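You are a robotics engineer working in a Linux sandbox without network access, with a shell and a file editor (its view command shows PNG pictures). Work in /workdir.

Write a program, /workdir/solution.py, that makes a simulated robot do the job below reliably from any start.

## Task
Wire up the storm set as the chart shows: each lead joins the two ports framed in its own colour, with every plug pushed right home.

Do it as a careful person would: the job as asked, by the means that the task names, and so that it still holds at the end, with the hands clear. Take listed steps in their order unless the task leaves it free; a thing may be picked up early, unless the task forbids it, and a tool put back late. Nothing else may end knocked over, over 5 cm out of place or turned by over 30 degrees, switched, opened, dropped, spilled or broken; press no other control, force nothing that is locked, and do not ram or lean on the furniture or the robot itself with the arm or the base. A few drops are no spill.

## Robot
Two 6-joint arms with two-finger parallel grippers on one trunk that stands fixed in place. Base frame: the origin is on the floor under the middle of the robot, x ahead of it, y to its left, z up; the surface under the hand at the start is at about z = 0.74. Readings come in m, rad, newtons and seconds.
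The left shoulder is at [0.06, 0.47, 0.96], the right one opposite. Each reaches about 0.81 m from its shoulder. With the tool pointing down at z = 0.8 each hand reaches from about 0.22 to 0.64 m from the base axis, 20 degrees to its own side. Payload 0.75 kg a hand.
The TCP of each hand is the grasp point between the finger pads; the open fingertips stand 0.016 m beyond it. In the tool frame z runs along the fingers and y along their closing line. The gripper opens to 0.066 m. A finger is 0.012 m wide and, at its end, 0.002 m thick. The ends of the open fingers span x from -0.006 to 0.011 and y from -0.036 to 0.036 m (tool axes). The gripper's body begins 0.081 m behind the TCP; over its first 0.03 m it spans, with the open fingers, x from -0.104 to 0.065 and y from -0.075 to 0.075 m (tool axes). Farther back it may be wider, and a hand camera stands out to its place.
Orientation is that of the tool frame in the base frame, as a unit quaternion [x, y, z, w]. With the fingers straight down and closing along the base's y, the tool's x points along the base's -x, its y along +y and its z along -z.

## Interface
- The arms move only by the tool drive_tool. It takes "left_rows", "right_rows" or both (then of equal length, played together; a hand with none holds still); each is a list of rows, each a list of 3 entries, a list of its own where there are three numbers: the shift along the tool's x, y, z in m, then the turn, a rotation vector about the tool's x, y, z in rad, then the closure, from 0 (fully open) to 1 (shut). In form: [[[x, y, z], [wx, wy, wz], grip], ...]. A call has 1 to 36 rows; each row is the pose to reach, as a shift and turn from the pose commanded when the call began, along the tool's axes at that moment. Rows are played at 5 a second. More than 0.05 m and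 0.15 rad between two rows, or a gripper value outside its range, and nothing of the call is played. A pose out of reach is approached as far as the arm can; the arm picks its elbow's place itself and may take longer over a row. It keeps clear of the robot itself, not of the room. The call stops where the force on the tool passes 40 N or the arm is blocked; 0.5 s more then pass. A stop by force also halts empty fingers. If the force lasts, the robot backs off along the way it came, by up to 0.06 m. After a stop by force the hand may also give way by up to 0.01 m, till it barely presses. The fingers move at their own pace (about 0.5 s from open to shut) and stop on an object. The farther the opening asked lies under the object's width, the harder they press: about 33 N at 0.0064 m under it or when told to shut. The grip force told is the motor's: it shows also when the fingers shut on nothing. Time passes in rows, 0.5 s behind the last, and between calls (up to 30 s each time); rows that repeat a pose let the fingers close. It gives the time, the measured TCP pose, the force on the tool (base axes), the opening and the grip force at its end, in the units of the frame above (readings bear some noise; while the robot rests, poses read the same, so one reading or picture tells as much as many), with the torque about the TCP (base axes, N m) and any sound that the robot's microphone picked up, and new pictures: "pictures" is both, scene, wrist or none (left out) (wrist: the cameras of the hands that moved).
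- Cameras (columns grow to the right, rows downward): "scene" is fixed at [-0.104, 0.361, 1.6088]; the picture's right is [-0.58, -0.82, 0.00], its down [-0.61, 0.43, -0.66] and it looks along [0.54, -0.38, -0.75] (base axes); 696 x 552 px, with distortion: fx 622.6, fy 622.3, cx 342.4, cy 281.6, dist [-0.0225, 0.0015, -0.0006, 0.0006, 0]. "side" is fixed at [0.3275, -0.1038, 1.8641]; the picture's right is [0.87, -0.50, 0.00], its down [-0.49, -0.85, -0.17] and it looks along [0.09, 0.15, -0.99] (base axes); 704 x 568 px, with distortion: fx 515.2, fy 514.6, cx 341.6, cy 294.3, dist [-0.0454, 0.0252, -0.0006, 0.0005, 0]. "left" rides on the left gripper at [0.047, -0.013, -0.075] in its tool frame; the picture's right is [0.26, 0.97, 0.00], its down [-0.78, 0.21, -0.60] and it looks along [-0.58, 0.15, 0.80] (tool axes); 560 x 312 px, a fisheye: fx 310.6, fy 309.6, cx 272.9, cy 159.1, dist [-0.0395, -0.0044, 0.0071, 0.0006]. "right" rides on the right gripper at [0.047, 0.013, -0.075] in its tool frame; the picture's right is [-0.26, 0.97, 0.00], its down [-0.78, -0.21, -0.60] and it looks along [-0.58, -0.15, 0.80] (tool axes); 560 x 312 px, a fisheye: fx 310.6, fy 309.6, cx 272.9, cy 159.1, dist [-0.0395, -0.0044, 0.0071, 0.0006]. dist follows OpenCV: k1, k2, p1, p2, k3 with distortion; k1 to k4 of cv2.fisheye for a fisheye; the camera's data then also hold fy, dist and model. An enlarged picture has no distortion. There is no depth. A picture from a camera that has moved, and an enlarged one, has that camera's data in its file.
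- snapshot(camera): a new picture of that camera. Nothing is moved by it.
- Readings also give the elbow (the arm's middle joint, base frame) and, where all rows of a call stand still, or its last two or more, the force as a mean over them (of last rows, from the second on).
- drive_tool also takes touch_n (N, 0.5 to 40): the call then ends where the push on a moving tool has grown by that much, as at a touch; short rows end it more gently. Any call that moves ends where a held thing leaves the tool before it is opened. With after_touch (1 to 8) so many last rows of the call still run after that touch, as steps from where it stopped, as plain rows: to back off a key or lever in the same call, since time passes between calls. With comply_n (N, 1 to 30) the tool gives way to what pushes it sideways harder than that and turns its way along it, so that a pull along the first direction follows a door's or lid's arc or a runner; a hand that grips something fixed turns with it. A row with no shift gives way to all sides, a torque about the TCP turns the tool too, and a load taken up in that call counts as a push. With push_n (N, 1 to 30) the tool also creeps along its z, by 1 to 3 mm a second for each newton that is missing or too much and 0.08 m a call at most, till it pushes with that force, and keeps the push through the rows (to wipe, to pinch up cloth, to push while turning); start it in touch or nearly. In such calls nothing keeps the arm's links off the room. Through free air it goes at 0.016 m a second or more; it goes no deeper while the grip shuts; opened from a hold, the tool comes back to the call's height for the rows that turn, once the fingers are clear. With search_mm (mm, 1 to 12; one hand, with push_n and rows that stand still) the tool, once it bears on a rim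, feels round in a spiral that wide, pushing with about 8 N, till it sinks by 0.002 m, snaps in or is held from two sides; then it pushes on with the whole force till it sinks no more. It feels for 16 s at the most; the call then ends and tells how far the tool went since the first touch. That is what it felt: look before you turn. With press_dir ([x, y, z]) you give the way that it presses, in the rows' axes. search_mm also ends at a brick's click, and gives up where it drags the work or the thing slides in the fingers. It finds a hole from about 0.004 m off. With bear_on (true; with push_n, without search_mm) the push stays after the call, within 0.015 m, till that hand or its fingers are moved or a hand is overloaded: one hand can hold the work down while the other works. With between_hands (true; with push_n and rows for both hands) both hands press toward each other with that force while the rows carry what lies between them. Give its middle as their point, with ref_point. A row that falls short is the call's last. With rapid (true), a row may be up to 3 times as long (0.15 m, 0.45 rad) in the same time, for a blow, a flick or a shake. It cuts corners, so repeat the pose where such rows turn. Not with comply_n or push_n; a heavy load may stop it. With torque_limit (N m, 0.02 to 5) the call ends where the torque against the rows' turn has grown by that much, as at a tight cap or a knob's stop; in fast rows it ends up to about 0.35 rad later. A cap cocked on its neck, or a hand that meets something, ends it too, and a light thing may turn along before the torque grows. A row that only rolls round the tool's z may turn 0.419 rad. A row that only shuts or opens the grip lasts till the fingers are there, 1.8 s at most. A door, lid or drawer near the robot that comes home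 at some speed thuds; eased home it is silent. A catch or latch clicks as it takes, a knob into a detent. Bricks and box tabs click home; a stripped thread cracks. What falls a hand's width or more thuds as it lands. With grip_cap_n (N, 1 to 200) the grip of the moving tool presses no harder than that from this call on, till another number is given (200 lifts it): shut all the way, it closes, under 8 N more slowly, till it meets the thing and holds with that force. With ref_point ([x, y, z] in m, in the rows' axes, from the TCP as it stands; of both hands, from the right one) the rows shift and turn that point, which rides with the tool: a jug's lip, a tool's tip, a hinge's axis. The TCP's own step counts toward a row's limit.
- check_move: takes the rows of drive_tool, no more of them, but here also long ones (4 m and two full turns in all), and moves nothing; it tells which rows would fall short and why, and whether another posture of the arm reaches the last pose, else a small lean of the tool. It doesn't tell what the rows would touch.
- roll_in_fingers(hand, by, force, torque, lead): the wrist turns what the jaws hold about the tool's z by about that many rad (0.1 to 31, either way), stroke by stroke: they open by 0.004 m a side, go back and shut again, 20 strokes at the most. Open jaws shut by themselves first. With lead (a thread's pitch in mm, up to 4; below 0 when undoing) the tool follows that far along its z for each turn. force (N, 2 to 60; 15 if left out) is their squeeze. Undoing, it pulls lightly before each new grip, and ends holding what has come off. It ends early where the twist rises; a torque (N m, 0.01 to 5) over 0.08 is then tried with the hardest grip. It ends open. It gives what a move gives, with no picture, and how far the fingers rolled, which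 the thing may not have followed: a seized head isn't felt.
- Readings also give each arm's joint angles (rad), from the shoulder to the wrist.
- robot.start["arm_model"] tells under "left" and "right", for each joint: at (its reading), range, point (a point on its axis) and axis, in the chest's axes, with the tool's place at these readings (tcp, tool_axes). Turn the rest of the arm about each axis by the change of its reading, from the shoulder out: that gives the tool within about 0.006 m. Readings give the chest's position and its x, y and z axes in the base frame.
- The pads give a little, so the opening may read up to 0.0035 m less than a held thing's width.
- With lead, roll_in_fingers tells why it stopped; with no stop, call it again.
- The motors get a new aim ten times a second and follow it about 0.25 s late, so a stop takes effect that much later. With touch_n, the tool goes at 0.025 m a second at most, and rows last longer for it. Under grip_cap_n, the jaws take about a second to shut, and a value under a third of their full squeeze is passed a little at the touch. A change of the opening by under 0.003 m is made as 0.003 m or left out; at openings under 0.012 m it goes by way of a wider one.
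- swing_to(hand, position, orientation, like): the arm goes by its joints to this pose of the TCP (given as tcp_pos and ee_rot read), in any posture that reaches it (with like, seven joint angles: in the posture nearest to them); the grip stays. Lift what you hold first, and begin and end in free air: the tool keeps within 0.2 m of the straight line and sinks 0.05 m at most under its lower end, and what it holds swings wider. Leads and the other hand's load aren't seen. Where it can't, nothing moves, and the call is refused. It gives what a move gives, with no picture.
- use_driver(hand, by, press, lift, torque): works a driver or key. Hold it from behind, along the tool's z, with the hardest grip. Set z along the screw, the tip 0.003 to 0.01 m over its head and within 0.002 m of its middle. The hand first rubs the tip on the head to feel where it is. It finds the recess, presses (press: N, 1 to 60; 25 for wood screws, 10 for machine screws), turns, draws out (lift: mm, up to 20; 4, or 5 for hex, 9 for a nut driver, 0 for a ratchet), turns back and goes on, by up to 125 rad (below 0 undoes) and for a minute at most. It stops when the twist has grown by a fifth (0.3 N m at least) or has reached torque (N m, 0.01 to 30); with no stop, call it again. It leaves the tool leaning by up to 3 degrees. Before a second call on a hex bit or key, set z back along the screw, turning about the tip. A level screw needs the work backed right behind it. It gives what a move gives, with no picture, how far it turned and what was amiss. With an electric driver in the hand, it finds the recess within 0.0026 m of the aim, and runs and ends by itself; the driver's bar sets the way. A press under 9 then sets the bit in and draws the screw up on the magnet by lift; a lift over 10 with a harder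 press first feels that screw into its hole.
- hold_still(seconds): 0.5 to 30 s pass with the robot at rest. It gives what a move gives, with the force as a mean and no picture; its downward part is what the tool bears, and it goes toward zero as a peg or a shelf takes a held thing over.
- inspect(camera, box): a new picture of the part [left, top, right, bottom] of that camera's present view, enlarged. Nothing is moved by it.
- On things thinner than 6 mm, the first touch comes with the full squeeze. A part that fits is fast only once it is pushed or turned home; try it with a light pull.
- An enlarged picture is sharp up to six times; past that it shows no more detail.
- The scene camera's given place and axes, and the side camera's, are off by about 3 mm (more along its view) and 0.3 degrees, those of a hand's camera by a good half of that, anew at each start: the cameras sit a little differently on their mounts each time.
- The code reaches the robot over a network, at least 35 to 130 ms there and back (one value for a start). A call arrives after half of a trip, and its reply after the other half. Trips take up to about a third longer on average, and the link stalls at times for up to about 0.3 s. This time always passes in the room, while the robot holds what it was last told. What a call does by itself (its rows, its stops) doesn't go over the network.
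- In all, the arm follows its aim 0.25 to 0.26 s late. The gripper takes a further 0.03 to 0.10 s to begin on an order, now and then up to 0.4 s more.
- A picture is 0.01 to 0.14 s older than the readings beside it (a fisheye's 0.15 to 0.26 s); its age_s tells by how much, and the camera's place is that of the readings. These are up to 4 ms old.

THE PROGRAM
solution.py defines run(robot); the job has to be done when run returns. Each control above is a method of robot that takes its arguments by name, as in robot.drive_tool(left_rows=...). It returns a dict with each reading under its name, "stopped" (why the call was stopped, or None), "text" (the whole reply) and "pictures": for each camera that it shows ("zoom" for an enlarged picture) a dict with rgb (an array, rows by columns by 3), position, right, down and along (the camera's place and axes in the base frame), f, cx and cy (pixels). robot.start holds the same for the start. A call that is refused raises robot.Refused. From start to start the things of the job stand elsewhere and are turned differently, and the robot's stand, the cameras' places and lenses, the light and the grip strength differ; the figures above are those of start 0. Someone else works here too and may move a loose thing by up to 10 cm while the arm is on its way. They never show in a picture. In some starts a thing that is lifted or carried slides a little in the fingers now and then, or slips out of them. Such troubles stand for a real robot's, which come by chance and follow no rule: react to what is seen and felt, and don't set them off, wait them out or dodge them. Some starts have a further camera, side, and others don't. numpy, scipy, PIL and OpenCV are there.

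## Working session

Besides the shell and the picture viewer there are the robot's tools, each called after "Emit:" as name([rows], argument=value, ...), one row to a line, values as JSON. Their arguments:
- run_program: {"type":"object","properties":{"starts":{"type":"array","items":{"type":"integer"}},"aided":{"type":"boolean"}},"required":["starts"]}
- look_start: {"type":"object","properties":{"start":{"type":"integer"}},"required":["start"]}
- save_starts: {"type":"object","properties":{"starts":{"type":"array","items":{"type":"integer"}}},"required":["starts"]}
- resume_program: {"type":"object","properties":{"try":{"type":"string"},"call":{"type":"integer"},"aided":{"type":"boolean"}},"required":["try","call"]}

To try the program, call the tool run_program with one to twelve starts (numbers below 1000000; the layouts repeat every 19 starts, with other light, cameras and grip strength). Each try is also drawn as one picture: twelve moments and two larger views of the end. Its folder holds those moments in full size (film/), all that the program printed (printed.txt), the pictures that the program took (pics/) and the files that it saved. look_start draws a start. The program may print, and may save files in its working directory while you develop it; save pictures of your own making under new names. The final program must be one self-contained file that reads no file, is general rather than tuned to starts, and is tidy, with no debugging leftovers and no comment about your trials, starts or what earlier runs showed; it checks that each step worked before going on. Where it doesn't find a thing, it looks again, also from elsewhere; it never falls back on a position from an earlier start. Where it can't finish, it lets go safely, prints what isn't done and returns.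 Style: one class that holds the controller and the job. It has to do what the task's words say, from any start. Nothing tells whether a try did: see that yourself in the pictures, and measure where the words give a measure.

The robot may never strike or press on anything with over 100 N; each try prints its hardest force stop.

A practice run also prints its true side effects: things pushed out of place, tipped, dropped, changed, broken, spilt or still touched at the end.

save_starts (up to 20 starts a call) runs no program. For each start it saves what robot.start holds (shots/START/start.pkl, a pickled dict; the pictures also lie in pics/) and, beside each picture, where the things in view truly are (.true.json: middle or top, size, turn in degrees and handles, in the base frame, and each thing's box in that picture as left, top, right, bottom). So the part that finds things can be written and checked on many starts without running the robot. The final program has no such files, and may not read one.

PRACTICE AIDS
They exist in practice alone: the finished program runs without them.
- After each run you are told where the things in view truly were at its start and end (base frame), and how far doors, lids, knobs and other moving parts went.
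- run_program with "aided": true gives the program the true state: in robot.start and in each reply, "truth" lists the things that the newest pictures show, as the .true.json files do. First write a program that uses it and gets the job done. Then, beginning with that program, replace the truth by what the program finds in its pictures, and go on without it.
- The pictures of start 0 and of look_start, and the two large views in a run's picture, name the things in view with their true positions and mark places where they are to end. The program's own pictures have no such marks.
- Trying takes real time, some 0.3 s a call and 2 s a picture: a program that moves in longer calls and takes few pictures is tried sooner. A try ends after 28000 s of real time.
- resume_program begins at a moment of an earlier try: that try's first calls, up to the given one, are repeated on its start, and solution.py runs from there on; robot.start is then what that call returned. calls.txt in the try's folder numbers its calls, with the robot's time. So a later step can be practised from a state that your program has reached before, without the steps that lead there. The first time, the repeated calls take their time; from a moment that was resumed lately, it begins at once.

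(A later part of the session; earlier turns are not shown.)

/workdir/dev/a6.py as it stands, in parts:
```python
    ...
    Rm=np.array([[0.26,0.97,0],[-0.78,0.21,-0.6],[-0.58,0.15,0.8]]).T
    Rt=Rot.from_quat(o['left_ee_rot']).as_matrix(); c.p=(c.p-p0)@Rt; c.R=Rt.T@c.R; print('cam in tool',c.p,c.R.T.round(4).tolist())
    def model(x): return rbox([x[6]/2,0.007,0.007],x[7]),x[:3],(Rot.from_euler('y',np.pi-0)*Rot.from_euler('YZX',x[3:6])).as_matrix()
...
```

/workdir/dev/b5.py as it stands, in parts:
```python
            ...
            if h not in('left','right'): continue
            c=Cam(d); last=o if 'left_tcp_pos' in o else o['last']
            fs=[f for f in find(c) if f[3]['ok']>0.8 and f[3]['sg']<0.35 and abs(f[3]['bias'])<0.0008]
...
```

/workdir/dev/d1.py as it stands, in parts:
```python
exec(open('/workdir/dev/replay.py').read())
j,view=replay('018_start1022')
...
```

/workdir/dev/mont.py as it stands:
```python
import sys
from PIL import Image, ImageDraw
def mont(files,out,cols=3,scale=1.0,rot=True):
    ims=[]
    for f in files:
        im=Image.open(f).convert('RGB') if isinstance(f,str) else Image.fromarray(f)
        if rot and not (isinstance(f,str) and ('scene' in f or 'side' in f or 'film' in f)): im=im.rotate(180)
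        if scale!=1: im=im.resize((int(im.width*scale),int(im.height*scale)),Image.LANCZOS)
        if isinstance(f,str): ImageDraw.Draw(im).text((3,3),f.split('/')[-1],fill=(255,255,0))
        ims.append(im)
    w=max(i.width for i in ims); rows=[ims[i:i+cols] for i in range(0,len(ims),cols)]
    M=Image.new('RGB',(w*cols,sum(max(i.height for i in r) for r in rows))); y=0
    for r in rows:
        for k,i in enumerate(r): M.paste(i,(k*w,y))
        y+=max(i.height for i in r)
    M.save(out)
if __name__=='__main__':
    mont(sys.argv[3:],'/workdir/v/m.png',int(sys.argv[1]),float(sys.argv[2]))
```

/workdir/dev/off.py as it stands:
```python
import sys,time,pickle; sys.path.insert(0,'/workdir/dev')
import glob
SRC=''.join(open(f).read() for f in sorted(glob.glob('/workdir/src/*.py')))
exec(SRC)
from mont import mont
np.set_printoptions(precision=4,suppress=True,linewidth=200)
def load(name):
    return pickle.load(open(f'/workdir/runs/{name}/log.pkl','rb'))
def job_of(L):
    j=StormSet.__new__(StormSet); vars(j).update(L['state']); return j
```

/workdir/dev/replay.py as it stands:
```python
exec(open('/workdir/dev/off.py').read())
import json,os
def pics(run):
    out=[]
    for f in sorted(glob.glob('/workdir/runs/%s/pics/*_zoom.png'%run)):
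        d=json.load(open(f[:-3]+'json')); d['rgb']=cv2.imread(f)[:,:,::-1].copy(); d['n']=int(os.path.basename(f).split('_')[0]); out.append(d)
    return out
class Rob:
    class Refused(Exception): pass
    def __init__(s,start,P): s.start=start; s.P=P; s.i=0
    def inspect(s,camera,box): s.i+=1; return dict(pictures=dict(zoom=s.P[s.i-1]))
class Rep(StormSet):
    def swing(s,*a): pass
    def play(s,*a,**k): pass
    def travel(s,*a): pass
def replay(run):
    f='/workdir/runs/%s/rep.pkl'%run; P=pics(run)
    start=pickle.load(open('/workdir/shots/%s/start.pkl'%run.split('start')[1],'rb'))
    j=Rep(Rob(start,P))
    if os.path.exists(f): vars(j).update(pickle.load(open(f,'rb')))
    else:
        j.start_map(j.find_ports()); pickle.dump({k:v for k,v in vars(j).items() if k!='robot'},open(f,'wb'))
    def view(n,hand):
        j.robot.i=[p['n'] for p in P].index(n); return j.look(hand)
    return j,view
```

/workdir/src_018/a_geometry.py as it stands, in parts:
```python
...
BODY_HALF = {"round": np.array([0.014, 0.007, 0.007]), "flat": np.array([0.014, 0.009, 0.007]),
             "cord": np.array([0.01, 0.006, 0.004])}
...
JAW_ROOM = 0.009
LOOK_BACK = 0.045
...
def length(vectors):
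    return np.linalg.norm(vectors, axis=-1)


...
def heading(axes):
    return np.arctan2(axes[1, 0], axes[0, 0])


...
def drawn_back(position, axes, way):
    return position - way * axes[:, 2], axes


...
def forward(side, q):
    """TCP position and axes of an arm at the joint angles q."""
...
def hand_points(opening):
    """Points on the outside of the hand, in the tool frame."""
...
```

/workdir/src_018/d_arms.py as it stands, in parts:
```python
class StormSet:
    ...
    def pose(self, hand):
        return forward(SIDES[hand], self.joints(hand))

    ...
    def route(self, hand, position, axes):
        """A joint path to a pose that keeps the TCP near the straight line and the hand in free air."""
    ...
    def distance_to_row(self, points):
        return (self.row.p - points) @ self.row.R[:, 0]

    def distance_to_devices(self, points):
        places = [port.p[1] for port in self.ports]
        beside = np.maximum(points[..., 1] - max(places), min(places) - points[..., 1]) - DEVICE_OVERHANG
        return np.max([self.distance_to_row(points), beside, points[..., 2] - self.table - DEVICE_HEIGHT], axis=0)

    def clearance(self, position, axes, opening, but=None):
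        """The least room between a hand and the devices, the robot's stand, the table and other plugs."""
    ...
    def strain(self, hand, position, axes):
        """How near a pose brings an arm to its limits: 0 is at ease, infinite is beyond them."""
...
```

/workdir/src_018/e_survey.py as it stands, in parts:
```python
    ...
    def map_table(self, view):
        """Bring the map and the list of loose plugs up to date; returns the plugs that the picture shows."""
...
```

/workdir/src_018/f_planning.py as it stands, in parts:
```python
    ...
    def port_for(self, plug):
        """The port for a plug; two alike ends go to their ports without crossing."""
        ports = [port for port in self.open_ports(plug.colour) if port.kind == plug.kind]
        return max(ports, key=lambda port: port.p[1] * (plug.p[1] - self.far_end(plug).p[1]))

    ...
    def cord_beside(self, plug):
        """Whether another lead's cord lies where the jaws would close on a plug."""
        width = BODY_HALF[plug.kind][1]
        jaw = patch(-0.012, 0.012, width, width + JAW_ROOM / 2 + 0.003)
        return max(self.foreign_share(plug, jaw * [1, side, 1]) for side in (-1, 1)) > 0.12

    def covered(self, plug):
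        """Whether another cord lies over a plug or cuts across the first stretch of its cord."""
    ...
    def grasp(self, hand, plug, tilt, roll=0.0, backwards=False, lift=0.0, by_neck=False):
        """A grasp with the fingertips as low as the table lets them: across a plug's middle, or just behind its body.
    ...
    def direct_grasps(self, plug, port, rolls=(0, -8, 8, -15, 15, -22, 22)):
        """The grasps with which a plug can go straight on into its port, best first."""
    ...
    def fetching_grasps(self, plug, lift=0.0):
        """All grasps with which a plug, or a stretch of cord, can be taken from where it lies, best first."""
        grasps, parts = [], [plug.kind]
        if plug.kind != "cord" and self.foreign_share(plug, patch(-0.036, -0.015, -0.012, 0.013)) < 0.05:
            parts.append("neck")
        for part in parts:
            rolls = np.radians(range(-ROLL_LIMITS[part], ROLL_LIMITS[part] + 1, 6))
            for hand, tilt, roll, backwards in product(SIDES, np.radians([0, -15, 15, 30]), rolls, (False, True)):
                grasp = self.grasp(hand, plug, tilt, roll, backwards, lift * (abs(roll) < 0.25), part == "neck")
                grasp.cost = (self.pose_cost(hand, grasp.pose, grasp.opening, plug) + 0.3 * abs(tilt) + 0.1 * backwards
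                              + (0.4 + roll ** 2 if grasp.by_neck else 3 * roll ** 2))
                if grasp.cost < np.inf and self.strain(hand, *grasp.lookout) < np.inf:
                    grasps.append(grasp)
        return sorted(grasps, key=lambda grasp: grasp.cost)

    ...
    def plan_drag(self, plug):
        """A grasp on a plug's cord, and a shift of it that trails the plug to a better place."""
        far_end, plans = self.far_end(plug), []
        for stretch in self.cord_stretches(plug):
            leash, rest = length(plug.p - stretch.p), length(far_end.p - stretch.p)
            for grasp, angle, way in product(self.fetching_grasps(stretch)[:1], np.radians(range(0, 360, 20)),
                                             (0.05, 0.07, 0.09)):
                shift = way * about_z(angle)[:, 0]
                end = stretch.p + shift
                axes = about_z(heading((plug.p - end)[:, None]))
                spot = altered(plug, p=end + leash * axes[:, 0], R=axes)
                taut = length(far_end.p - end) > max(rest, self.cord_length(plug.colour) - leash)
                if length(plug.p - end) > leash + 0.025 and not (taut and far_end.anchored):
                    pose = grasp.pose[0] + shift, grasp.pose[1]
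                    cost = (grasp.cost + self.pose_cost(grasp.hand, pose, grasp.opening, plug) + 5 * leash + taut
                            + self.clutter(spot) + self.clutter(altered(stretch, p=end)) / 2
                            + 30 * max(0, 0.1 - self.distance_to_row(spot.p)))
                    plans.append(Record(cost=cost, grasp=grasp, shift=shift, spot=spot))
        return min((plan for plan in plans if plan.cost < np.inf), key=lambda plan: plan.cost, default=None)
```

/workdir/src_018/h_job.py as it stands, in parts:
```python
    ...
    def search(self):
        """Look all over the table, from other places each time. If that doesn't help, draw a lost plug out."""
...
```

View /workdir/v/show.png

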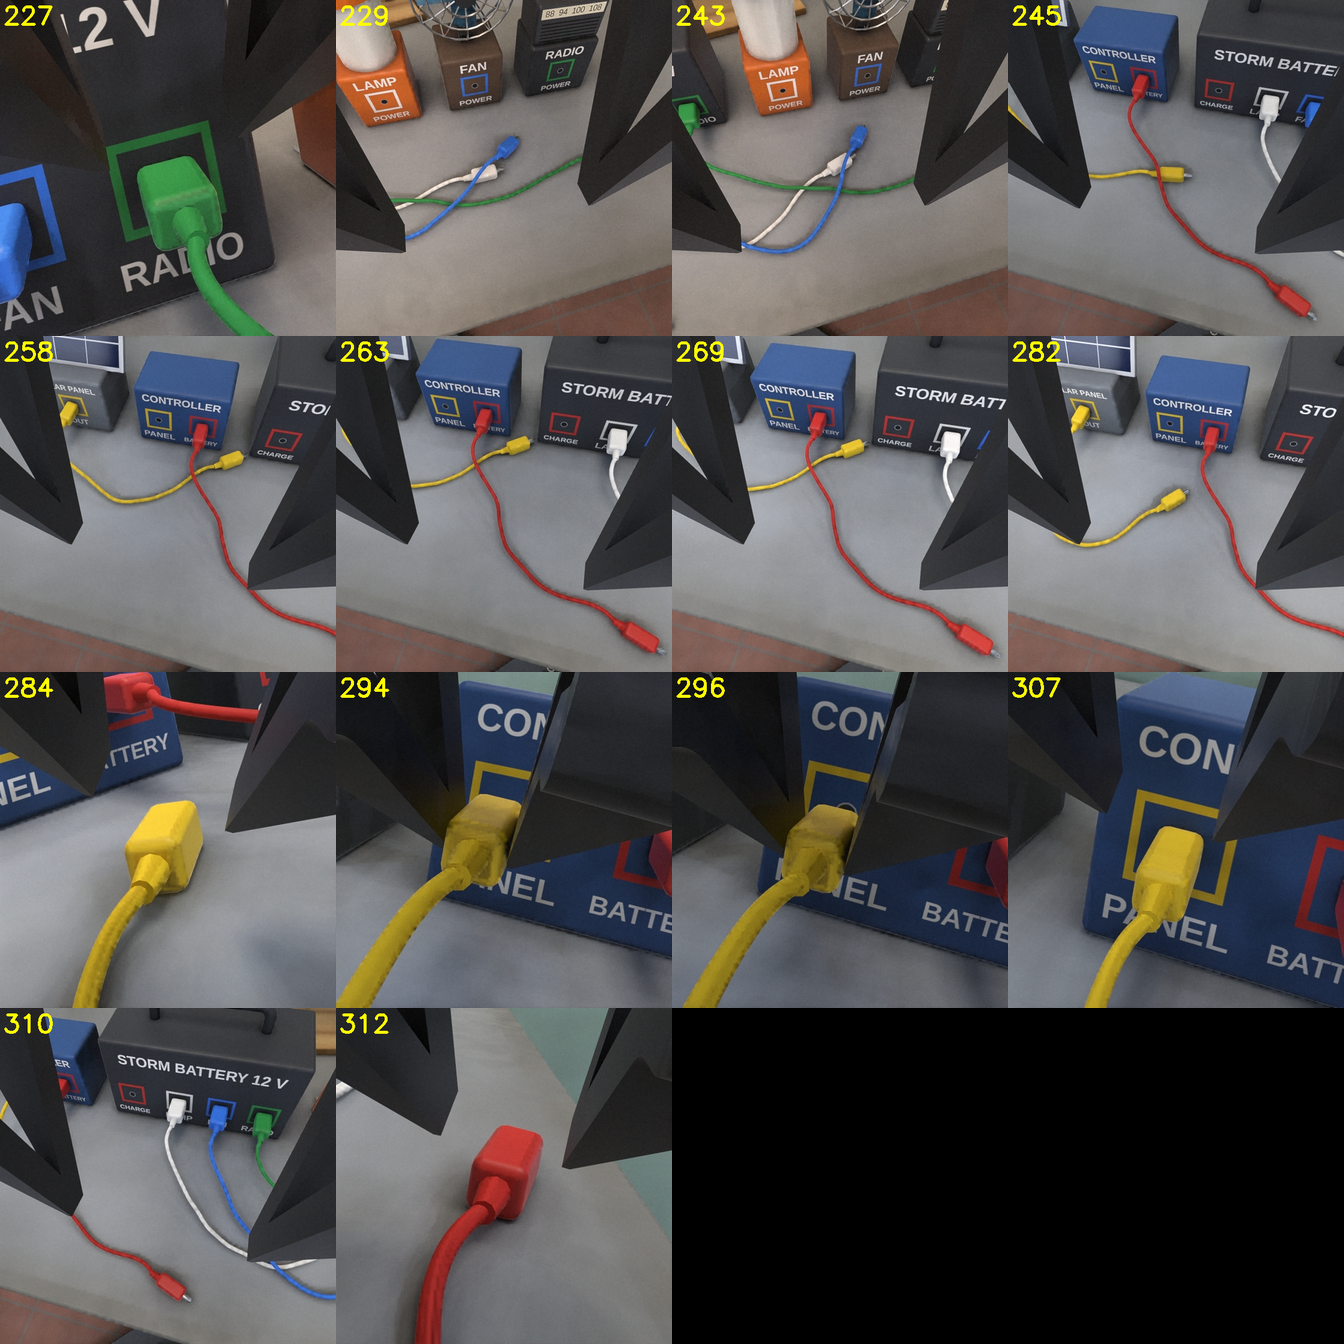

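```bash
cd /workdir && sed -n 120,240p src/e_survey.py; cat shots/1027/pics/000_scene.true.json | head -c 1500
```

```text
            if len(self.ports) >= 2:
                face = np.median([port.p[0] for port in self.ports])
                self.row = Record(p=np.array([face, 0, TABLE_HEIGHT + PORT_HEIGHT]), R=np.eye(3))
                return
        raise RuntimeError("no ports were found")

    def look_along_row(self, stations):
        """Look at the row from closer by; each station is a place along it and a heading."""
        for y, yaw in stations:
            self.travel({hand: (np.array([self.row.p[0] - 0.13, y * side, self.table + 0.12]),
                                hand_axes(np.radians(yaw) * side, np.radians(15))) for hand, side in SIDES.items()})
            for hand in SIDES:
                self.note_frames(self.look(hand))
        self.calibrate()

    def study_ports(self):
        """Look at each port from where its plug will come, to learn its kind and how its face looks."""
        visits = {hand: [] for hand in SIDES}
        for port in sorted(self.ports, key=lambda port: -port.p[1]):
            if port.face is None:
                poses = [(hand, port.p - 0.075 * X + 0.025 * Z, hand_axes(0, np.radians(tilt), np.radians(roll)))
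                         for tilt, roll in ((40, 0), (35, 20), (35, -20), (10, 0)) for hand in SIDES]
                hand, *pose = min(poses, key=lambda pose: round(self.strain(*pose), 1))
                visits[hand].append((port, pose))
        close_ups = []
        while any(visits.values()):
            now = {hand: queue.pop(0) for hand, queue in visits.items() if queue}
            self.travel({hand: now[hand][1] if hand in now else self.parked(hand) for hand in SIDES})
            for hand, (port, _) in now.items():
                close_ups.append((port, self.look(hand, port.p, 0.048)))
                self.note_frames(close_ups[-1][1])
        self.calibrate()
        for port, view in close_ups:
            for frame in find_frames(self.placed(view)):
                if frame.colour == port.colour and length(frame.p - port.p) < 0.005:
                    port.kind, port.face = port_kind(view, frame), learn_face(view, frame)

    def missing_colours(self, ports):
        return [colour for colour in COLOURS if sum(port.colour == colour for port in ports) != 2]

    def find_ports(self):
        """Find all ports and calibrate the arms on them; returns pictures of the table taken on the way."""
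        self.find_row()
        views = self.sweep()
        self.calibrate_mounts(views)
        for view in views:
            self.note_frames(view)
        self.look_along_row([(0.36, -40), (0.2, 45)])
        for stations in ([(0.14, -35), (0.26, 0), (0.42, 0)], [(0.2, -20), (0.34, 20)], []):
            self.study_ports()
            self.ports = [port for port in self.ports if port.face is not None]
            self.sightings = [seen for seen in self.sightings if seen.port.face is not None]
            if not stations or not self.missing_colours(self.ports):
                break
            self.look_along_row(stations)
        if not self.ports:
            raise RuntimeError("no port could be made out from close by")
        return [self.placed(view) for view in views]

    # ------------------------------------------------------------ finding the plugs

    def start_map(self, views):
        x, y = np.meshgrid(np.arange(0.15, self.row.p[0] + 0.1, MAP_PITCH), np.arange(-0.7, 0.7, MAP_PITCH),
                           indexing="ij")
        self.grid = np.stack([x, y, 0 * x + self.table + BODY_HALF["round"][2]], -1)
        self.labels = np.full(x.shape, UNSEEN)
        for view in views:
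            self.map_table(view)

    def map_table(self, view):
        """Bring the map and the list of loose plugs up to date; returns the plugs that the picture shows."""
        arm = self.arms[view.hand]
        labels = label_table(view, self.grid, finger_mask(view, moved(*arm.mount, arm.errors[6:])))
        labels[self.distance_to_devices(self.grid) < 0] = OTHER
        self.labels = np.where(labels == UNSEEN, self.labels, labels)
        for plug in self.plugs:
            plug.lost |= labels[map_cells(self.grid, plug.p)] == BARE
        shown = []
        for seen in find_plugs(view, self.grid, labels):
            if all(distance_to_segment(self.seated(port).p, view.p, seen.p) > 0.02
                   for port in self.ports if port.filled and port.colour == seen.colour):
                shown.append(self.note_plug(seen, shown))
        return shown

    def note_plug(self, seen, taken=()):
        """Enter a sighting in the list of loose plugs. Of a lead's two ends, the flatter one is its flat plug."""
        kinds = sorted(port.kind for port in self.open_ports(seen.colour))
        ends = self.loose_ends(seen.colour)
        matches = [end for end in ends if not any(end is other for other in taken)
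                   and (length(end.p - seen.p) < 0.12 or end.lost and len(ends) == len(kinds))]
        plug = min(matches, key=lambda end: length(end.p - seen.p), default=None)
        if plug is None:
            if len(ends) == len(kinds):
                return None
            plug = altered(seen, kind=kinds[0 if seen.flatness > 0 else -1], anchored=False, tries=0, failures=0)
            ends.append(plug)
            self.plugs.append(plug)
        plug.p, plug.R, plug.lost, plug.flatness = seen.p, seen.R, False, max(plug.flatness, seen.flatness)
        if len(ends) == 2:
            self.spans.setdefault(plug.colour, length(ends[0].p - ends[1].p))
            for end, kind in zip(sorted(ends, key=lambda end: -end.flatness), kinds):
                end.kind = kind
        return plug

    def open_ports(self, colour):
        return [port for port in self.ports if port.colour == colour and not port.filled]

    def loose_ends(self, colour):
        return [plug for plug in self.plugs if plug.colour == colour]

    def located(self):
        return [plug for plug in self.plugs if not plug.lost]

    def go_over(self, place):
        """Bring the nearer hand to where it sees a place from above, unless it is about there; returns that hand."""
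        hand = "left" if place[1] > 0 else "right"
        position, axes = self.overhead(hand, place[1])
        if not any(self.is_at(hand, position + aside * Y, axes) for aside in np.linspace(-0.04, 0.04, 17)):
            self.arms[hand].opening = FULL_OPENING
            self.bring(hand, position, axes)
        return hand
{"time_s": 0.0, "things": [{"name": "yellow lead", "centre": [0.423, 0.192, 0.743], "corners": [[0.429, 0.318, 0.747], [0.429, 0.318, 0.747], [0.416, 0.065, 0.747], [0.416, 0.065, 0.747]], "top_z": 0.747, "box": [324, 201, 343, 252]}, {"name": "yellow round plug", "centre": [0.43, 0.34, 0.747], "size": [0.014, 0.014, 0.048], "yaw": -3.0, "tilt": 90, "foot_top_z": [0.74, 0.754]}, {"name": "yellow round plug", "centre": [0.415, 0.044, 0.747], "size": [0.014, 0.014, 0.048], "yaw": 177.0, "tilt": 90, "foot_top_z": [0.74, 0.754], "box": [340, 251, 349, 267]}, {"name": "red lead", "centre": [0.296, 0.156, 0.743], "corners": [[0.316, 0.281, 0.747], [0.316, 0.281, 0.747], [0.275, 0.031, 0.747], [0.275, 0.031, 0.747]], "top_z": 0.747, "box": [269, 202, 283, 276]}, {"name": "red round plug", "centre": [0.319, 0.303, 0.747], "size": [0.014, 0.014, 0.048], "yaw": -9.0, "tilt": 90, "foot_top_z": [0.74, 0.754], "box": [268, 190, 274, 203]}, {"name": "red round plug", "centre": [0.272, 0.01, 0.747], "size": [0.014, 0.014, 0.048], "yaw": 171.0, "tilt": 90, "foot_top_z": [0.74, 0.754], "box": [278, 275, 286, 292]}, {"name": "white lead", "centre": [0.431, -0.242, 0.743], "corners": [[0.433, -0.088, 0.747], [0.433, -0.088, 0.747], [0.43, -0.396, 0.747], [0.43, -0.396, 0.747]], "top_z": 0.747, "box": [372, 300, 434, 422]}, {"name": "white flat plug", "centre": [0.433, -0.067, 0.747], "size": [0.018, 0.014, 0.047], "yaw": -1.0, "tilt": 90, "foot_top_z": [0.74, 0.754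], "box": [364, 283, 376, 300]
```

```bash
cd /workdir && cat > dev/d3.py <<'EOF'
exec(open('/workdir/dev/replay.py').read())
j,view=replay('020_start1027')
print('table',j.table,'row',j.row.p,[ (h,np.degrees(a.errors[:6]).round(1),(a.errors[6:]).round(4)) for h,a in j.arms.items()])
P=sorted(j.ports,key=lambda p:-p.p[1]); print([(p.colour,p.p[1].round(3)) for p in P])
for i in (0,2,4,5,6): P[i].filled=True
j.plugs=[]
for n in (245,258,263,269):
    v=view(n,'left'); shown=j.map_table(v)
    if n==245: continue
    print(n,[(p.colour,p.p,np.degrees(heading(p.R)).round()) for p in shown])
    plug=[p for p in shown if p.colour=='yellow'][0]; port=j.port_for(plug); lift=0.004*j.cord_beside(plug)
    print(' d',j.distance_to_devices(plug.p),'cord',lift,'covered',j.covered(plug))
    direct=j.direct_grasps(plug,port) if not lift else []
    gs=direct or j.fetching_grasps(plug,lift)
    print(' direct',len(direct),[(g.hand,np.degrees(g.style[:2]).round(),g.style[2:],round(g.cost,2)) for g in gs[:3]])
    plan=j.plan_drag(plug); print(' drag',plan and (plan.grasp.pose[0],np.degrees(plan.grasp.style[:2]).round(),plan.shift))
    for g in gs[:1]:
        arm=j.arms['left']; p,R=forward(1,v.q); j.reading=dict(j.reading); j.reading['left_tcp_pos']=p; j.reading['left_ee_rot']=Rotation.from_matrix(R).as_quat(); j.reading['left_gripper_width']=0.066
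        arm.opening=max(g.opening,0.023)
        path=j.route('left',*g.lookout)
        for k,q in enumerate(path):
            p,R=forward(1,q); pts=hand_points(0.023)@R.T+p; d=j.distance_to_row(pts); i=d.argmin()
            print('  ',k+1,p,'z',R[:,2].round(2),'q',np.degrees(q).round(),'row gap %.3f at'%d[i],pts[i],hand_points(0.023)[i],'clear %.3f'%j.clearance(p,R,0.023,plug))
EOF
python3 dev/d3.py
```

```text
table 0.7417195329247664 row [0.474  0.     0.7817] [('left', array([ 0.4, -0.1,  0.1, -2. ,  0.8,  2.5]), array([-0.0022,  0.0005, -0.0003, -0.0005, -0.0013, -0.0016])), ('right', array([ 0.9, -0.1,  0.1, -0.7, -1.5,  0.6]), array([-0.0024, -0.001 ,  0.0032, -0.0026, -0.0026,  0.0034]))]
[('yellow', np.float64(0.369)), ('yellow', np.float64(0.257)), ('red', np.float64(0.203)), ('red', np.float64(0.11)), ('white', np.float64(0.049)), ('blue', np.float64(-0.001)), ('green', np.float64(-0.051)), ('white', np.float64(-0.157)), ('blue', np.float64(-0.262)), ('green', np.float64(-0.371))]
258 [('yellow', array([0.4592, 0.1603, 0.7469]), np.float64(-52.0))]
 d 0.013441938704532603 cord 0.0 covered False
 direct 0 [('left', array([-15.,  42.]), (False, np.float64(0.0), True), np.float64(3.35)), ('left', array([30., 24.]), (False, np.float64(0.0), False), np.float64(3.75))]
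 drag (array([0.3809, 0.2432, 0.7572]), array([0., 0.]), array([-0.0156,  0.0886,  0.    ]))
   1 [0.2898 0.185  0.9277] z [-0.12  0.07 -0.99] q [ 50.  11. 102.   3.  75.  44.] row gap 0.056 at [0.4163 0.1893 1.0324] [-0.111  0.023 -0.119] clear 0.075
   2 [0.3064 0.1781 0.9124] z [-0.09  0.16 -0.98] q [51. 17. 97. -2. 76. 41.] row gap 0.043 at [0.43   0.1627 1.0197] [-0.111  0.023 -0.119] clear 0.063
   3 [0.3234 0.1711 0.8969] z [-0.05  0.24 -0.97] q [52. 22. 92. -6. 78. 38.] row gap 0.031 at [0.4421 0.1363 1.0051] [-0.111  0.023 -0.119] clear 0.051
   4 [0.3398 0.164  0.8812] z [-0.    0.31 -0.95] q [ 53.  27.  88. -11.  80.  35.] row gap 0.021 at [0.4519 0.1102 0.9887] [-0.111  0.023 -0.119] clear 0.035
   5 [0.349  0.1574 0.8667] z [ 0.05  0.38 -0.92] q [ 54.  32.  84. -15.  81.  33.] row gap 0.020 at [0.4533 0.0854 0.9713] [-0.111  0.023 -0.119] clear 0.027
   6 [0.3585 0.1507 0.8519] z [ 0.1   0.44 -0.89] q [ 56.  36.  80. -20.  83.  30.] row gap 0.020 at [0.4535 0.0615 0.9519] [-0.111  0.023 -0.119] clear 0.020
   7 [0.3694 0.1437 0.8367] z [ 0.16  0.5  -0.85] q [ 57.  41.  76. -24.  84.  28.] row gap 0.020 at [0.4537 0.0386 0.9307] [-0.111  0.023 -0.119] clear 0.020
   8 [0.3859 0.1359 0.8259] z [ 0.23  0.55 -0.8 ] q [ 58.  46.  71. -29.  86.  25.] row gap 0.016 at [0.4576 0.0171 0.914 ] [-0.111  0.023 -0.119] clear 0.016
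   9 [0.4148 0.1288 0.807 ] z [ 0.29  0.58 -0.76] q [ 57.  53.  63. -34.  88.  22.] row gap -0.004 at [0.4777 0.0215 0.874 ] [-0.102  0.023 -0.095] clear -0.004
   10 [0.4432 0.1217 0.7875] z [ 0.35  0.6  -0.72] q [ 56.  61.  54. -39.  89.  19.] row gap -0.024 at [0.4984 0.0084 0.8515] [-0.102  0.023 -0.095] clear -0.024
263 [('yellow', array([0.459 , 0.1608, 0.7472]), np.float64(-52.0)), ('red', array([0.2732, 0.0073, 0.7454]), np.float64(-109.0))]
 d 0.013598061294907376 cord 0.0 covered False
 direct 0 [('left', array([-15.,  42.]), (False, np.float64(0.0), True), np.float64(3.36)), ('left', array([30., 24.]), (False, np.float64(0.0), False), np.float64(3.81))]
 drag (array([0.3813, 0.2417, 0.7572]), array([0., 0.]), array([-0.045 ,  0.0779,  0.    ]))
   1 [0.2883 0.1248 0.9212] z [-0.11  0.08 -0.99] q [55. 20. 90.  3. 77. 50.] row gap 0.059 at [0.4134 0.1289 1.0276] [-0.111  0.023 -0.119] clear 0.073
   2 [0.3057 0.1245 0.9062] z [-0.07  0.16 -0.99] q [55. 24. 87. -2. 79. 46.] row gap 0.046 at [0.4266 0.11   1.0165] [-0.111  0.023 -0.119] clear 0.062
   3 [0.3232 0.1241 0.8911] z [-0.02  0.23 -0.97] q [56. 28. 83. -7. 80. 43.] row gap 0.035 at [0.4385 0.0911 1.0035] [-0.111  0.023 -0.119] clear 0.049
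   4 [0.3408 0.1238 0.8759] z [ 0.03  0.3  -0.95] q [ 56.  33.  80. -11.  81.  39.] row gap 0.024 at [0.4492 0.0726 0.9883] [-0.111  0.023 -0.119] clear 0.034
   5 [0.3529 0.1236 0.8616] z [ 0.08  0.36 -0.93] q [ 57.  37.  77. -16.  83.  36.] row gap 0.020 at [0.4536 0.0545 0.9717] [-0.111  0.023 -0.119] clear 0.026
   6 [0.3616 0.1233 0.848 ] z [ 0.13  0.43 -0.9 ] q [ 57.  40.  74. -20.  84.  33.] row gap 0.020 at [0.4537 0.0373 0.9535] [-0.111  0.023 -0.119] clear 0.022
   7 [0.3715 0.123  0.8351] z [ 0.18  0.48 -0.86] q [ 58.  44.  72. -24.  85.  30.] row gap 0.020 at [0.4539 0.0212 0.9345] [-0.111  0.023 -0.119] clear 0.020
   8 [0.3866 0.1227 0.8266] z [ 0.25  0.53 -0.81] q [ 59.  47.  68. -29.  87.  26.] row gap 0.016 at [0.4576 0.0069 0.9192] [-0.111  0.023 -0.119] clear 0.016
   9 [0.4151 0.1223 0.8075] z [ 0.3   0.57 -0.77] q [ 57.  54.  61. -34.  88.  23.] row gap -0.004 at [0.4778 0.0164 0.8768] [-0.102  0.023 -0.095] clear -0.004
   10 [0.4431 0.1221 0.7878] z [ 0.35  0.6  -0.72] q [ 56.  61.  54. -39.  89.  19.] row gap -0.025 at [0.4986 0.009  0.8518] [-0.102  0.023 -0.095] clear -0.025
269 [('yellow', array([0.4597, 0.161 , 0.7464]), np.float64(-52.0)), ('red', array([0.2733, 0.0075, 0.7453]), np.float64(-109.0))]
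 d 0.012944269836918695 cord 0.0 covered False
 direct 0 [('left', array([-15.,  42.]), (False, np.float64(0.0), True), np.float64(3.65)), ('left', array([30., 24.]), (False, np.float64(0.0), False), np.float64(4.1))]
 drag (array([0.3812, 0.2417, 0.7572]), array([0., 0.]), array([-0.045 ,  0.0779,  0.    ]))
   1 [0.2895 0.1241 0.9223] z [-0.1   0.08 -0.99] q [55. 20. 90.  2. 78. 50.] row gap 0.059 at [0.414  0.1277 1.0295] [-0.111  0.023 -0.119] clear 0.075
   2 [0.3069 0.1239 0.907 ] z [-0.06  0.16 -0.99] q [56. 24. 86. -2. 79. 46.] row gap 0.046 at [0.4271 0.1089 1.0181] [-0.111  0.023 -0.119] clear 0.063
   3 [0.3244 0.1237 0.8917] z [-0.01  0.23 -0.97] q [56. 28. 83. -7. 80. 43.] row gap 0.034 at [0.439  0.0902 1.0046] [-0.111  0.023 -0.119] clear 0.050
   4 [0.342  0.1235 0.8763] z [ 0.04  0.3  -0.95] q [ 56.  33.  79. -12.  81.  39.] row gap 0.024 at [0.4497 0.0717 0.9891] [-0.111  0.023 -0.119] clear 0.035
   5 [0.3534 0.1233 0.8619] z [ 0.09  0.37 -0.93] q [ 57.  37.  77. -16.  83.  36.] row gap 0.020 at [0.4536 0.0538 0.9722] [-0.111  0.023 -0.119] clear 0.026
   6 [0.3621 0.1231 0.848 ] z [ 0.13  0.43 -0.89] q [ 58.  40.  74. -20.  84.  33.] row gap 0.020 at [0.4537 0.0368 0.9537] [-0.111  0.023 -0.119] clear 0.022
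   7 [0.3719 0.1229 0.8351] z [ 0.19  0.48 -0.86] q [ 58.  44.  72. -24.  85.  30.] row gap 0.020 at [0.4539 0.0209 0.9345] [-0.111  0.023 -0.119] clear 0.020
   8 [0.3875 0.1227 0.8257] z [ 0.25  0.53 -0.81] q [ 58.  48.  68. -29.  86.  26.] row gap 0.016 at [0.4583 0.0067 0.9182] [-0.111  0.023 -0.119] clear 0.016
   9 [0.4159 0.1224 0.8067] z [ 0.3   0.57 -0.77] q [ 57.  54.  61. -34.  88.  23.] row gap -0.005 at [0.4785 0.0164 0.8759] [-0.102  0.023 -0.095] clear -0.005
   10 [0.4437 0.1223 0.787 ] z [ 0.35  0.6  -0.72] q [ 56.  61.  54. -39.  89.  19.] row gap -0.025 at [0.4992 0.0092 0.851 ] [-0.102  0.023 -0.095] clear -0.025
```

```bash
cd /workdir && cat > dev/d4.py <<'EOF'
exec(open('/workdir/dev/off.py').read())
import re
from multiprocessing import Pool
def one(run):
    out=[]
    try: L=load(run)
    except Exception: return out
    j=job_of(L); vars(j).pop('clutter',0); notes=open('/workdir/runs/%s/notes.txt'%run).read().split('\n')
    for m in L['maps']:
        j.labels=m['labels'].astype(int); j.plugs=m['plugs']
        for p,f in zip(j.ports,m['filled']): p.filled=f
        i=[k for k,l in enumerate(notes) if 'HANDLE' in l and l.split()[0]==str(m['call'])]
        if not i: continue
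        l=notes[i[0]+1]; r=re.search(r'take (\w+) t(-?\d+) r(-?\d+) b(\d) l(\d+)',l)
        if not r: continue
        plug=min(j.plugs,key=lambda p:length(p.p-m['plug'].p))
        g=j.grasp(r.group(1),plug,np.radians(int(r.group(2))),np.radians(int(r.group(3))),bool(int(r.group(4))),int(r.group(5))/1e3,'NECK' in l)
        op=max(g.opening,2*BODY_HALF[plug.kind][1]+JAW_ROOM)
        pts=hand_points(round(op,3))@g.lookout[1].T+g.lookout[0]
        nxt=[x for x in notes[i[0]+2:i[0]+4]]
        out.append((j.clearance(*g.lookout,op,plug),j.distance_to_devices(pts).min(),j.clearance(*g.pose,g.opening,plug),length(g.lookout[0]-drawn_back(*g.pose,LOOK_BACK)[0]),run,l.strip(),'yaw%.0f'%np.degrees(heading(plug.R)),nxt[0].strip()[:70]))
    return out
runs=[f.split('/')[-2] for f in sorted(glob.glob('/workdir/runs/01[45]_start*/log.pkl'))]
with Pool(4) as p: rows=sum(p.map(one,runs),[])
print(len(rows),sum('NECK' in r[5] for r in rows))
for r in sorted(rows)[:30]: print('look %.0f dev %.0f grasp %.0f shift %.0f'%tuple(1e3*np.array(r[:4])),*r[4:])
EOF
python3 dev/d4.py; nproc
```

```text
353 25
look 4 dev 4 grasp 9 shift 31 014_start6 280   take left t0 r24 b0 l0 c0.59 NECK yaw-50 282     close n1 [-0.1 -1.4 2.6][-0.6 0.0 -0.6] q0.96 z749.8
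look 4 dev 4 grasp 10 shift 31 015_start25 355   take left t0 r24 b0 l0 c0.58 NECK yaw-50 357     close n1 [1.0 -0.9 1.7][-0.2 -0.3 -1.4] q0.97 z749.0
look 6 dev 6 grasp 1 shift 0 014_start17 318   take right t0 r-12 b1 l0 c2.02 yaw-27 320     close n1 [-5.1 0.5 5.1][0.1 6.1 -0.3] q0.83 z749.7
look 6 dev 6 grasp 10 shift 0 015_start19 57   take left t45 r0 b0 l0 c0.62 yaw98 59     close n1 [-1.1 1.8 4.4][-0.3 0.4 0.7] q0.92 z749.0
look 6 dev 6 grasp 23 shift 0 014_start8 401   take left t42 r8 b0 l0 c0.60 yaw123 403     close n1 [-1.3 0.4 4.3][-0.3 4.8 0.2] q0.91 z751.5
look 7 dev 7 grasp 7 shift 0 015_start35 42   take left t45 r0 b0 l0 c0.45 yaw90 44     close n1 [-0.4 0.4 3.9][-0.3 -0.6 0.2] q0.94 z747.9
look 8 dev 8 grasp 10 shift 0 014_start4 162   take right t42 r-8 b0 l0 c0.95 yaw103 164     close n1 [0.5 0.6 2.7][0.3 -0.3 -0.4] q0.82 z749.2
look 8 dev 8 grasp 7 shift 0 015_start29 57   take right t42 r-8 b0 l0 c0.88 yaw106 59     close n1 [-1.4 -0.6 1.0][-0.0 0.1 -1.0] q0.84 z749.4
look 9 dev 9 grasp 9 shift 0 014_start11 74   take right t42 r-8 b0 l0 c0.26 yaw99 76     close n1 [0.7 0.5 -0.4][0.3 0.2 -1.7] q0.84 z747.5
look 11 dev 11 grasp 13 shift 0 015_start19 171   take right t15 r0 b0 l0 c0.08 yaw102 173     close n1 [0.9 -0.6 -1.4][0.3 -1.0 -1.2] q0.96 z748.6
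look 11 dev 11 grasp 14 shift 0 015_start24 56   take right t45 r8 b0 l0 c0.39 yaw87 58     close n1 [1.2 -0.4 -4.1][0.1 -0.4 2.0] q0.96 z750.4
look 11 dev 11 grasp 15 shift 0 014_start9 95   take right t42 r8 b0 l0 c0.18 yaw88 97     close n1 [-0.7 2.0 2.6][0.1 -1.0 0.3] q0.93 z748.3
look 11 dev 11 grasp 10 shift 0 015_start30 113   take left t45 r-8 b0 l0 c0.39 yaw-80 115     close n1 [2.0 -1.6 3.2][-0.0 0.9 0.2] q0.95 z748.1
look 12 dev 12 grasp 13 shift 0 014_start4 60   take left t42 r-8 b0 l0 c0.98 yaw102 62     close n1 [-0.9 2.4 5.2][0.0 -1.0 1.1] q0.94 z748.2
look 12 dev 12 grasp 9 shift 0 014_start9 261   take left t42 r0 b0 l0 c0.27 yaw83 263     close n1 [-1.0 0.5 2.0][-0.1 -1.0 1.3] q0.93 z747.5
look 13 dev 13 grasp 8 shift 0 014_start15 120   take left t0 r-6 b0 l0 c0.11 yaw94 122     close n1 [-1.6 0.2 1.8][-0.2 0.4 0.1] q0.97 z751.6
look 13 dev 13 grasp 13 shift 0 014_start12 55   take left t42 r0 b0 l0 c0.20 yaw90 57     close n1 [-0.4 1.3 3.0][-0.1 -0.8 0.5] q0.86 z746.8
look 14 dev 14 grasp 18 shift 0 015_start32 120   take right t45 r0 b0 l0 c0.19 yaw97 122     close n1 [1.5 1.0 -0.1][-0.1 -0.6 -0.9] q0.85 z748.6
look 15 dev 15 grasp 11 shift 0 015_start29 223   take left t0 r6 b0 l0 c0.03 yaw-69 225     close n1 [1.3 -2.8 5.1][0.2 -0.8 -1.6] q0.85 z750.0
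look 15 dev 15 grasp 19 shift 0 015_start26 81   take right t45 r-8 b0 l0 c0.65 yaw104 83     close n1 [-0.1 1.6 -0.2][0.1 -0.9 0.8] q0.85 z749.6
look 15 dev 15 grasp 14 shift 0 015_start20 57   take left t45 r-8 b0 l0 c0.66 yaw96 59     close n1 [-0.5 0.8 2.1][0.0 0.1 0.4] q0.95 z748.8
look 15 dev 15 grasp 15 shift 0 014_start6 92   take left t0 r0 b0 l0 c0.00 yaw95 94     close n1 [-0.2 1.4 3.5][0.2 0.4 -0.1] q0.71 z749.5
look 15 dev 15 grasp 22 shift 0 014_start2 71   take left t42 r0 b0 l0 c0.20 yaw-102 73     close n1 [0.6 0.2 2.3][-0.5 -0.6 0.8] q0.95 z749.2
look 16 dev 16 grasp 16 shift 0 015_start25 125   take left t0 r0 b0 l0 c0.00 yaw95 127     close n1 [-0.3 2.7 3.4][-0.2 0.1 -0.6] q0.72 z748.4
look 16 dev 16 grasp 10 shift 0 014_start18 66   take right t42 r-15 b0 l0 c0.59 yaw95 68     close n1 [3.2 -0.5 1.9][0.3 -1.1 0.7] q0.83 z750.2
look 17 dev 129 grasp 11 shift 0 014_start12 247   take right t42 r-22 b0 l0 c0.72 yaw-67 249     close n1 [-2.3 0.6 4.6][-0.1 0.0 -0.5] q0.90 z747.1
look 17 dev 134 grasp 14 shift 0 014_start15 317   take left t42 r8 b0 l0 c0.21 yaw68 319     close n1 [1.5 -1.6 -3.4][-21.5 -0.2 -0.4] q0.96 z752.1
look 17 dev 17 grasp 7 shift 0 015_start30 314   take left t-15 r-12 b0 l0 c0.43 yaw72 316     close n1 [-1.6 1.0 1.2][-0.5 0.4 1.3] q0.88 z746.6
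look 17 dev 17 grasp 5 shift 0 014_start2 239   take left t42 r15 b0 l0 c0.86 yaw76 241     close n1 [-2.9 1.2 7.5][-0.5 -0.1 -1.7] q0.89 z749.9
look 17 dev 17 grasp 12 shift 0 014_start14 97   take left t42 r0 b0 l0 c0.37 yaw81 99     close n1 [-0.4 0.2 3.5][-0.5 -0.1 0.3] q0.89 z751.3
2
```

```bash
cd /workdir && cat > dev/d5.py <<'EOF'
exec(open('/workdir/dev/off.py').read())
import re
for f in sorted(glob.glob('/workdir/runs/01[345]_start*/notes.txt')):
    run=f.split('/')[-2]; notes=open(f).read().split('\n')
    for l in notes:
        m=re.search(r'take .* c(\d+\.\d+)',l)
        if m and float(m.group(1))>2 and not run.startswith('013'): print('HIGH',run,l.strip())
    if not any('DRAG' in l for l in notes): continue
    L=load(run); j=job_of(L)
    for k,l in enumerate(notes):
        m=re.search(r'^ *(\d+) +DRAG.*at \[(.*?)\] by \[(.*?)\]',l)
        if not m: continue
        call=int(m.group(1)); at=np.array(m.group(2).split(),float)/1e3; by=np.array(m.group(3).split(),float)/1e3
        ms=[x for x in L['maps'] if x['call']==call]
        if not ms or any('SETBACK' in x for x in notes[k:k+5]): continue
        plug=ms[0]['plug']
        later=[x for x in L['maps'] if x['call']>call]
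        if not later: continue
        c=[p for p in later[0]['plugs'] if p.colour==plug.colour and p.kind==plug.kind]
        if not c: continue
        after=min(c,key=lambda p:length(p.p-plug.p-by/2))
        end=plug.p+at*[1,1,0]+by; leash=length(at[:2]); tr=end+leash*(plug.p-end)/length(plug.p-end)
        print(run,call,plug.colour,'leash %.0f'%(leash*1e3),'by',(by[:2]*1e3).round(),'moved',((after.p-plug.p)[:2]*1e3).round(),'trail',((tr-plug.p)[:2]*1e3).round(),'d %.0f->%.0f'%(j.distance_to_row(plug.p)*1e3,j.distance_to_row(after.p)*1e3),'(predicted)' if length(after.p[:2]-tr[:2])<0.002 else '')
EOF
python3 dev/d5.py
```

```text
013_start1 204 white leash 45 by [ 9. 49.] moved [14. 49.] trail [ 2. 49.] d 95->81 
013_start1 287 yellow leash 46 by [-69.  58.] moved [-68.  58.] trail [-51.  66.] d 101->169 
013_start11 562 blue leash 44 by [-66. -24.] moved [-76. -11.] trail [-66. -25.] d 100->176 
013_start17 574 blue leash 47 by [-85. -31.] moved [-70.  -0.] trail [-83. -34.] d 19->89 
013_start17 602 blue leash 66 by [ 16. -89.] moved [ 12. -67.] trail [ 31. -80.] d 187->176 
013_start17 614 blue leash 54 by [-16. -89.] moved [-33. -68.] trail [  3. -84.] d 176->209 
013_start17 626 blue leash 59 by [ 16. -89.] moved [  6. -67.] trail [ 32. -78.] d 209->204 
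013_start17 652 blue leash 55 by [ 16. -89.] moved [ -3. -58.] trail [ 26. -84.] d 209->212 
013_start17 664 blue leash 57 by [ 45. -78.] moved [ 53. -71.] trail [ 55. -68.] d 212->160 
013_start17 756 white leash 123 by [-66.  24.] moved [23. 36.] trail [-11.  31.] d 141->118 
013_start2 224 green leash 87 by [ 12. -69.] moved [  3. -48.] trail [-18. -22.] d 84->80 
013_start2 531 green leash 47 by [ 16. -89.] moved [ 11. -83.] trail [-16. -62.] d 158->147 
013_start5 305 yellow leash 113 by [16. 89.] moved [-10.  87.] trail [-2. 87.] d 111->122 
013_start5 385 yellow leash 58 by [45. 78.] moved [41. 91.] trail [ 2. 61.] d 102->62 
014_start16 375 white leash 65 by [-66. -24.] moved [-75. -19.] trail [-55. -37.] d 43->118 
014_start16 523 blue leash 45 by [-47. -17.] moved [-52. -13.] trail [-39. -26.] d 119->171 
HIGH 014_start17 318   take right t0 r-12 b1 l0 c2.02
014_start17 296 white leash 118 by [-69.  58.] moved [-66.  60.] trail [-54.  68.] d 48->114 
014_start17 390 white leash 49 by [-45.  78.] moved [-42.  77.] trail [-47.  77.] d 114->156 
014_start2 320 yellow leash 39 by [45. 78.] moved [29. 70.] trail [ 8. 61.] d 139->110 
014_start8 287 yellow leash 75 by [-45.  78.] moved [-25.  80.] trail [-26.  81.] d 113->137 (predicted)
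014_start9 301 yellow leash 46 by [35. 61.] moved [48. 61.] trail [20. 63.] d 127->79 
015_start19 109 yellow leash 45 by [-69.  58.] moved [-69.  59.] trail [-55.  66.] d 91->159 
015_start19 305 white leash 109 by [35. 61.] moved [13. 60.] trail [-2. 52.] d 121->108 
015_start19 317 white leash 50 by [-54.  45.] moved [-47.  50.] trail [-48.  50.] d 108->155 (predicted)
015_start20 198 white leash 47 by [ 9. 49.] moved [16. 50.] trail [ 3. 49.] d 97->81 
015_start20 319 yellow leash 35 by [-69.  58.] moved [-66.  58.] trail [-54.  65.] d 105->171 
015_start24 284 yellow leash 99 by [45. 78.] moved [11. 77.] trail [11. 77.] d 113->103 (predicted)
015_start25 267 white leash 58 by [-16.  89.] moved [-18.  88.] trail [-23.  86.] d 149->167 
015_start29 299 red leash 66 by [-45. -78.] moved [-59. -50.] trail [-33. -81.] d 109->167 
015_start35 342 yellow leash 37 by [16. 89.] moved [ 4. 87.] trail [ 5. 88.] d 103->99 (predicted)
015_start35 354 red leash 40 by [-16. -89.] moved [-47. -60.] trail [ -9. -89.] d 169->217 
015_start36 274 white leash 56 by [-12.  69.] moved [-17.  59.] trail [-20.  66.] d 68->84 
015_start36 345 white leash 54 by [-69.  58.] moved [-66.  55.] trail [-66.  61.] d 83->148 
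```

```bash
cd /workdir && diff -r src src_018 && echo "src unchanged since run 018" && python3 - <<'EOF'
p='src/f_planning.py'
s=open(p).read()
old='''                if grasp.cost < np.inf and self.strain(hand, *grasp.lookout) < np.inf:
                    grasps.append(grasp)
'''
new='''                if (grasp.cost < np.inf and self.strain(hand, *grasp.lookout) < np.inf
                        and self.clearance(*grasp.lookout, 2 * BODY_HALF[plug.kind][1] + JAW_ROOM, plug) > 0.003):
                    grasps.append(grasp)
'''
assert old in s; s=s.replace(old,new)
old='''        """A grasp on a plug's cord, and a shift of it that trails the plug to a better place."""
'''
new='''        """A grasp on a plug's cord, and a shift of it that trails the plug to a better place.

        The cord is stiff, so the plug may also just go along with the shift; either way it is to end clear of the row.
        """
'''
assert old in s; s=s.replace(old,new)
old='''                            + 30 * max(0, 0.1 - self.distance_to_row(spot.p)))
'''
new='''                            + 30 * max(0, 0.1 - self.distance_to_row(np.array([spot.p, plug.p + shift])).min()))
'''
assert old in s; s=s.replace(old,new)
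open(p,'w').write(s)
EOF
cat > dev/d6.py <<'EOF'
exec(open('/workdir/dev/replay.py').read())
j,view=replay('020_start1027')
P=sorted(j.ports,key=lambda p:-p.p[1])
for i in (0,2,4,5,6): P[i].filled=True
j.plugs=[]
for n in (245,258,263):
    v=view(n,'left'); shown=j.map_table(v)
    plug=[p for p in shown if p.colour=='yellow'][0]
    print(n,plug.p,'d %.3f'%j.distance_to_devices(plug.p),'covered',j.covered(plug))
    gs=j.fetching_grasps(plug,0.004*j.cord_beside(plug))
    print('  grasps',[(g.hand,np.degrees(g.style[:2]).round(),g.by_neck,round(g.cost,2),round(j.clearance(*g.pose,g.opening,plug),4),round(j.clearance(*g.lookout,0.023,plug),4)) for g in gs[:3]])
    plan=j.plan_drag(plug); print('  drag',plan and (plan.grasp.pose[0],plan.shift,round(plan.cost,2)))
EOF
python3 dev/d6.py
```

```text
src unchanged since run 018
245 [0.3719 0.1421 0.74  ] d 0.101 covered True
  grasps [('left', array([0., 0.]), False, np.float64(0.0), np.float64(0.0208), np.float64(0.0208)), ('left', array([0., 6.]), False, np.float64(0.03), np.float64(0.0323), np.float64(0.0369)), ('left', array([-15.,   0.]), False, np.float64(0.08), np.float64(0.0154), np.float64(0.0133))]
  drag (array([0.3609, 0.1827, 0.7572]), array([0.0156, 0.0886, 0.    ]), np.float64(0.81))
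258 [0.4592 0.1603 0.7469] d 0.013 covered False
  grasps [('left', array([30., 24.]), False, np.float64(3.75), np.float64(-0.0006), np.float64(0.014))]
  drag (array([0.3946, 0.2294, 0.7576]), array([-0.0689,  0.0579,  0.    ]), np.float64(3.19))
263 [0.459  0.1608 0.7472] d 0.014 covered False
  grasps [('left', array([30., 24.]), False, np.float64(3.81), np.float64(-0.0007), np.float64(0.0138))]
  drag (array([0.3813, 0.2417, 0.7572]), array([-0.045 ,  0.0779,  0.    ]), np.float64(3.33))
```

```bash
cd /workdir && cat > dev/d7.py <<'EOF'
import sys
src=open('/workdir/dev/replay.py').read().replace("exec(open('/workdir/dev/off.py').read())","exec(open('/workdir/dev/off.py').read().replace('/workdir/src/','/workdir/%s/'))"%sys.argv[1])
exec(src)
j,view=replay('020_start1027')
P=sorted(j.ports,key=lambda p:-p.p[1])
for i in (0,2,4,5,6): P[i].filled=True
j.plugs=[]
for n,h in ((49,'left'),(81,'left'),(98,'left'),(125,'left'),(245,'left')):
    try:
        v=view(n,h); shown=j.map_table(v); print(n,[(p.colour,p.p) for p in shown])
    except Exception as e: print(n,e)
plug=[p for p in shown if p.colour=='yellow'][0]
plan=j.plan_drag(plug); print(sys.argv[1],'drag',plan and (plan.grasp.pose[0],plan.grasp.style,plan.shift,round(plan.cost,2)))
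EOF
python3 dev/d7.py src_018; python3 dev/d7.py src; python3 - <<'EOF'
import cv2,numpy as np
d='/workdir/runs/020_start1027/pics/'
cv2.imwrite('/workdir/v/pair.png',np.hstack([cv2.resize(cv2.imread(d+'%d_zoom.png'%n),(640,640)) for n in (245,258)]))
EOF
```

```text
49 [('red', array([0.3179, 0.3061, 0.7446])), ('yellow', array([0.4292, 0.3445, 0.7454]))]
81 []
98 [('red', array([0.3178, 0.3067, 0.7447]))]
125 []
245 'NoneType' object has no attribute 'colour'
49 [('red', array([0.3179, 0.3061, 0.7446])), ('yellow', array([0.4292, 0.3445, 0.7454]))]
81 []
98 [('red', array([0.3178, 0.3067, 0.7447]))]
125 []
245 'NoneType' object has no attribute 'colour'Traceback (most recent call last):
  File "/workdir/dev/d7.py", line 12, in <module>
    plug=[p for p in shown if p.colour=='yellow'][0]
                              ^^^^^^^^
AttributeError: 'NoneType' object has no attribute 'colour'
Traceback (most recent call last):
  File "/workdir/dev/d7.py", line 12, in <module>
    plug=[p for p in shown if p.colour=='yellow'][0]
                              ^^^^^^^^
AttributeError: 'NoneType' object has no attribute 'colour'
```

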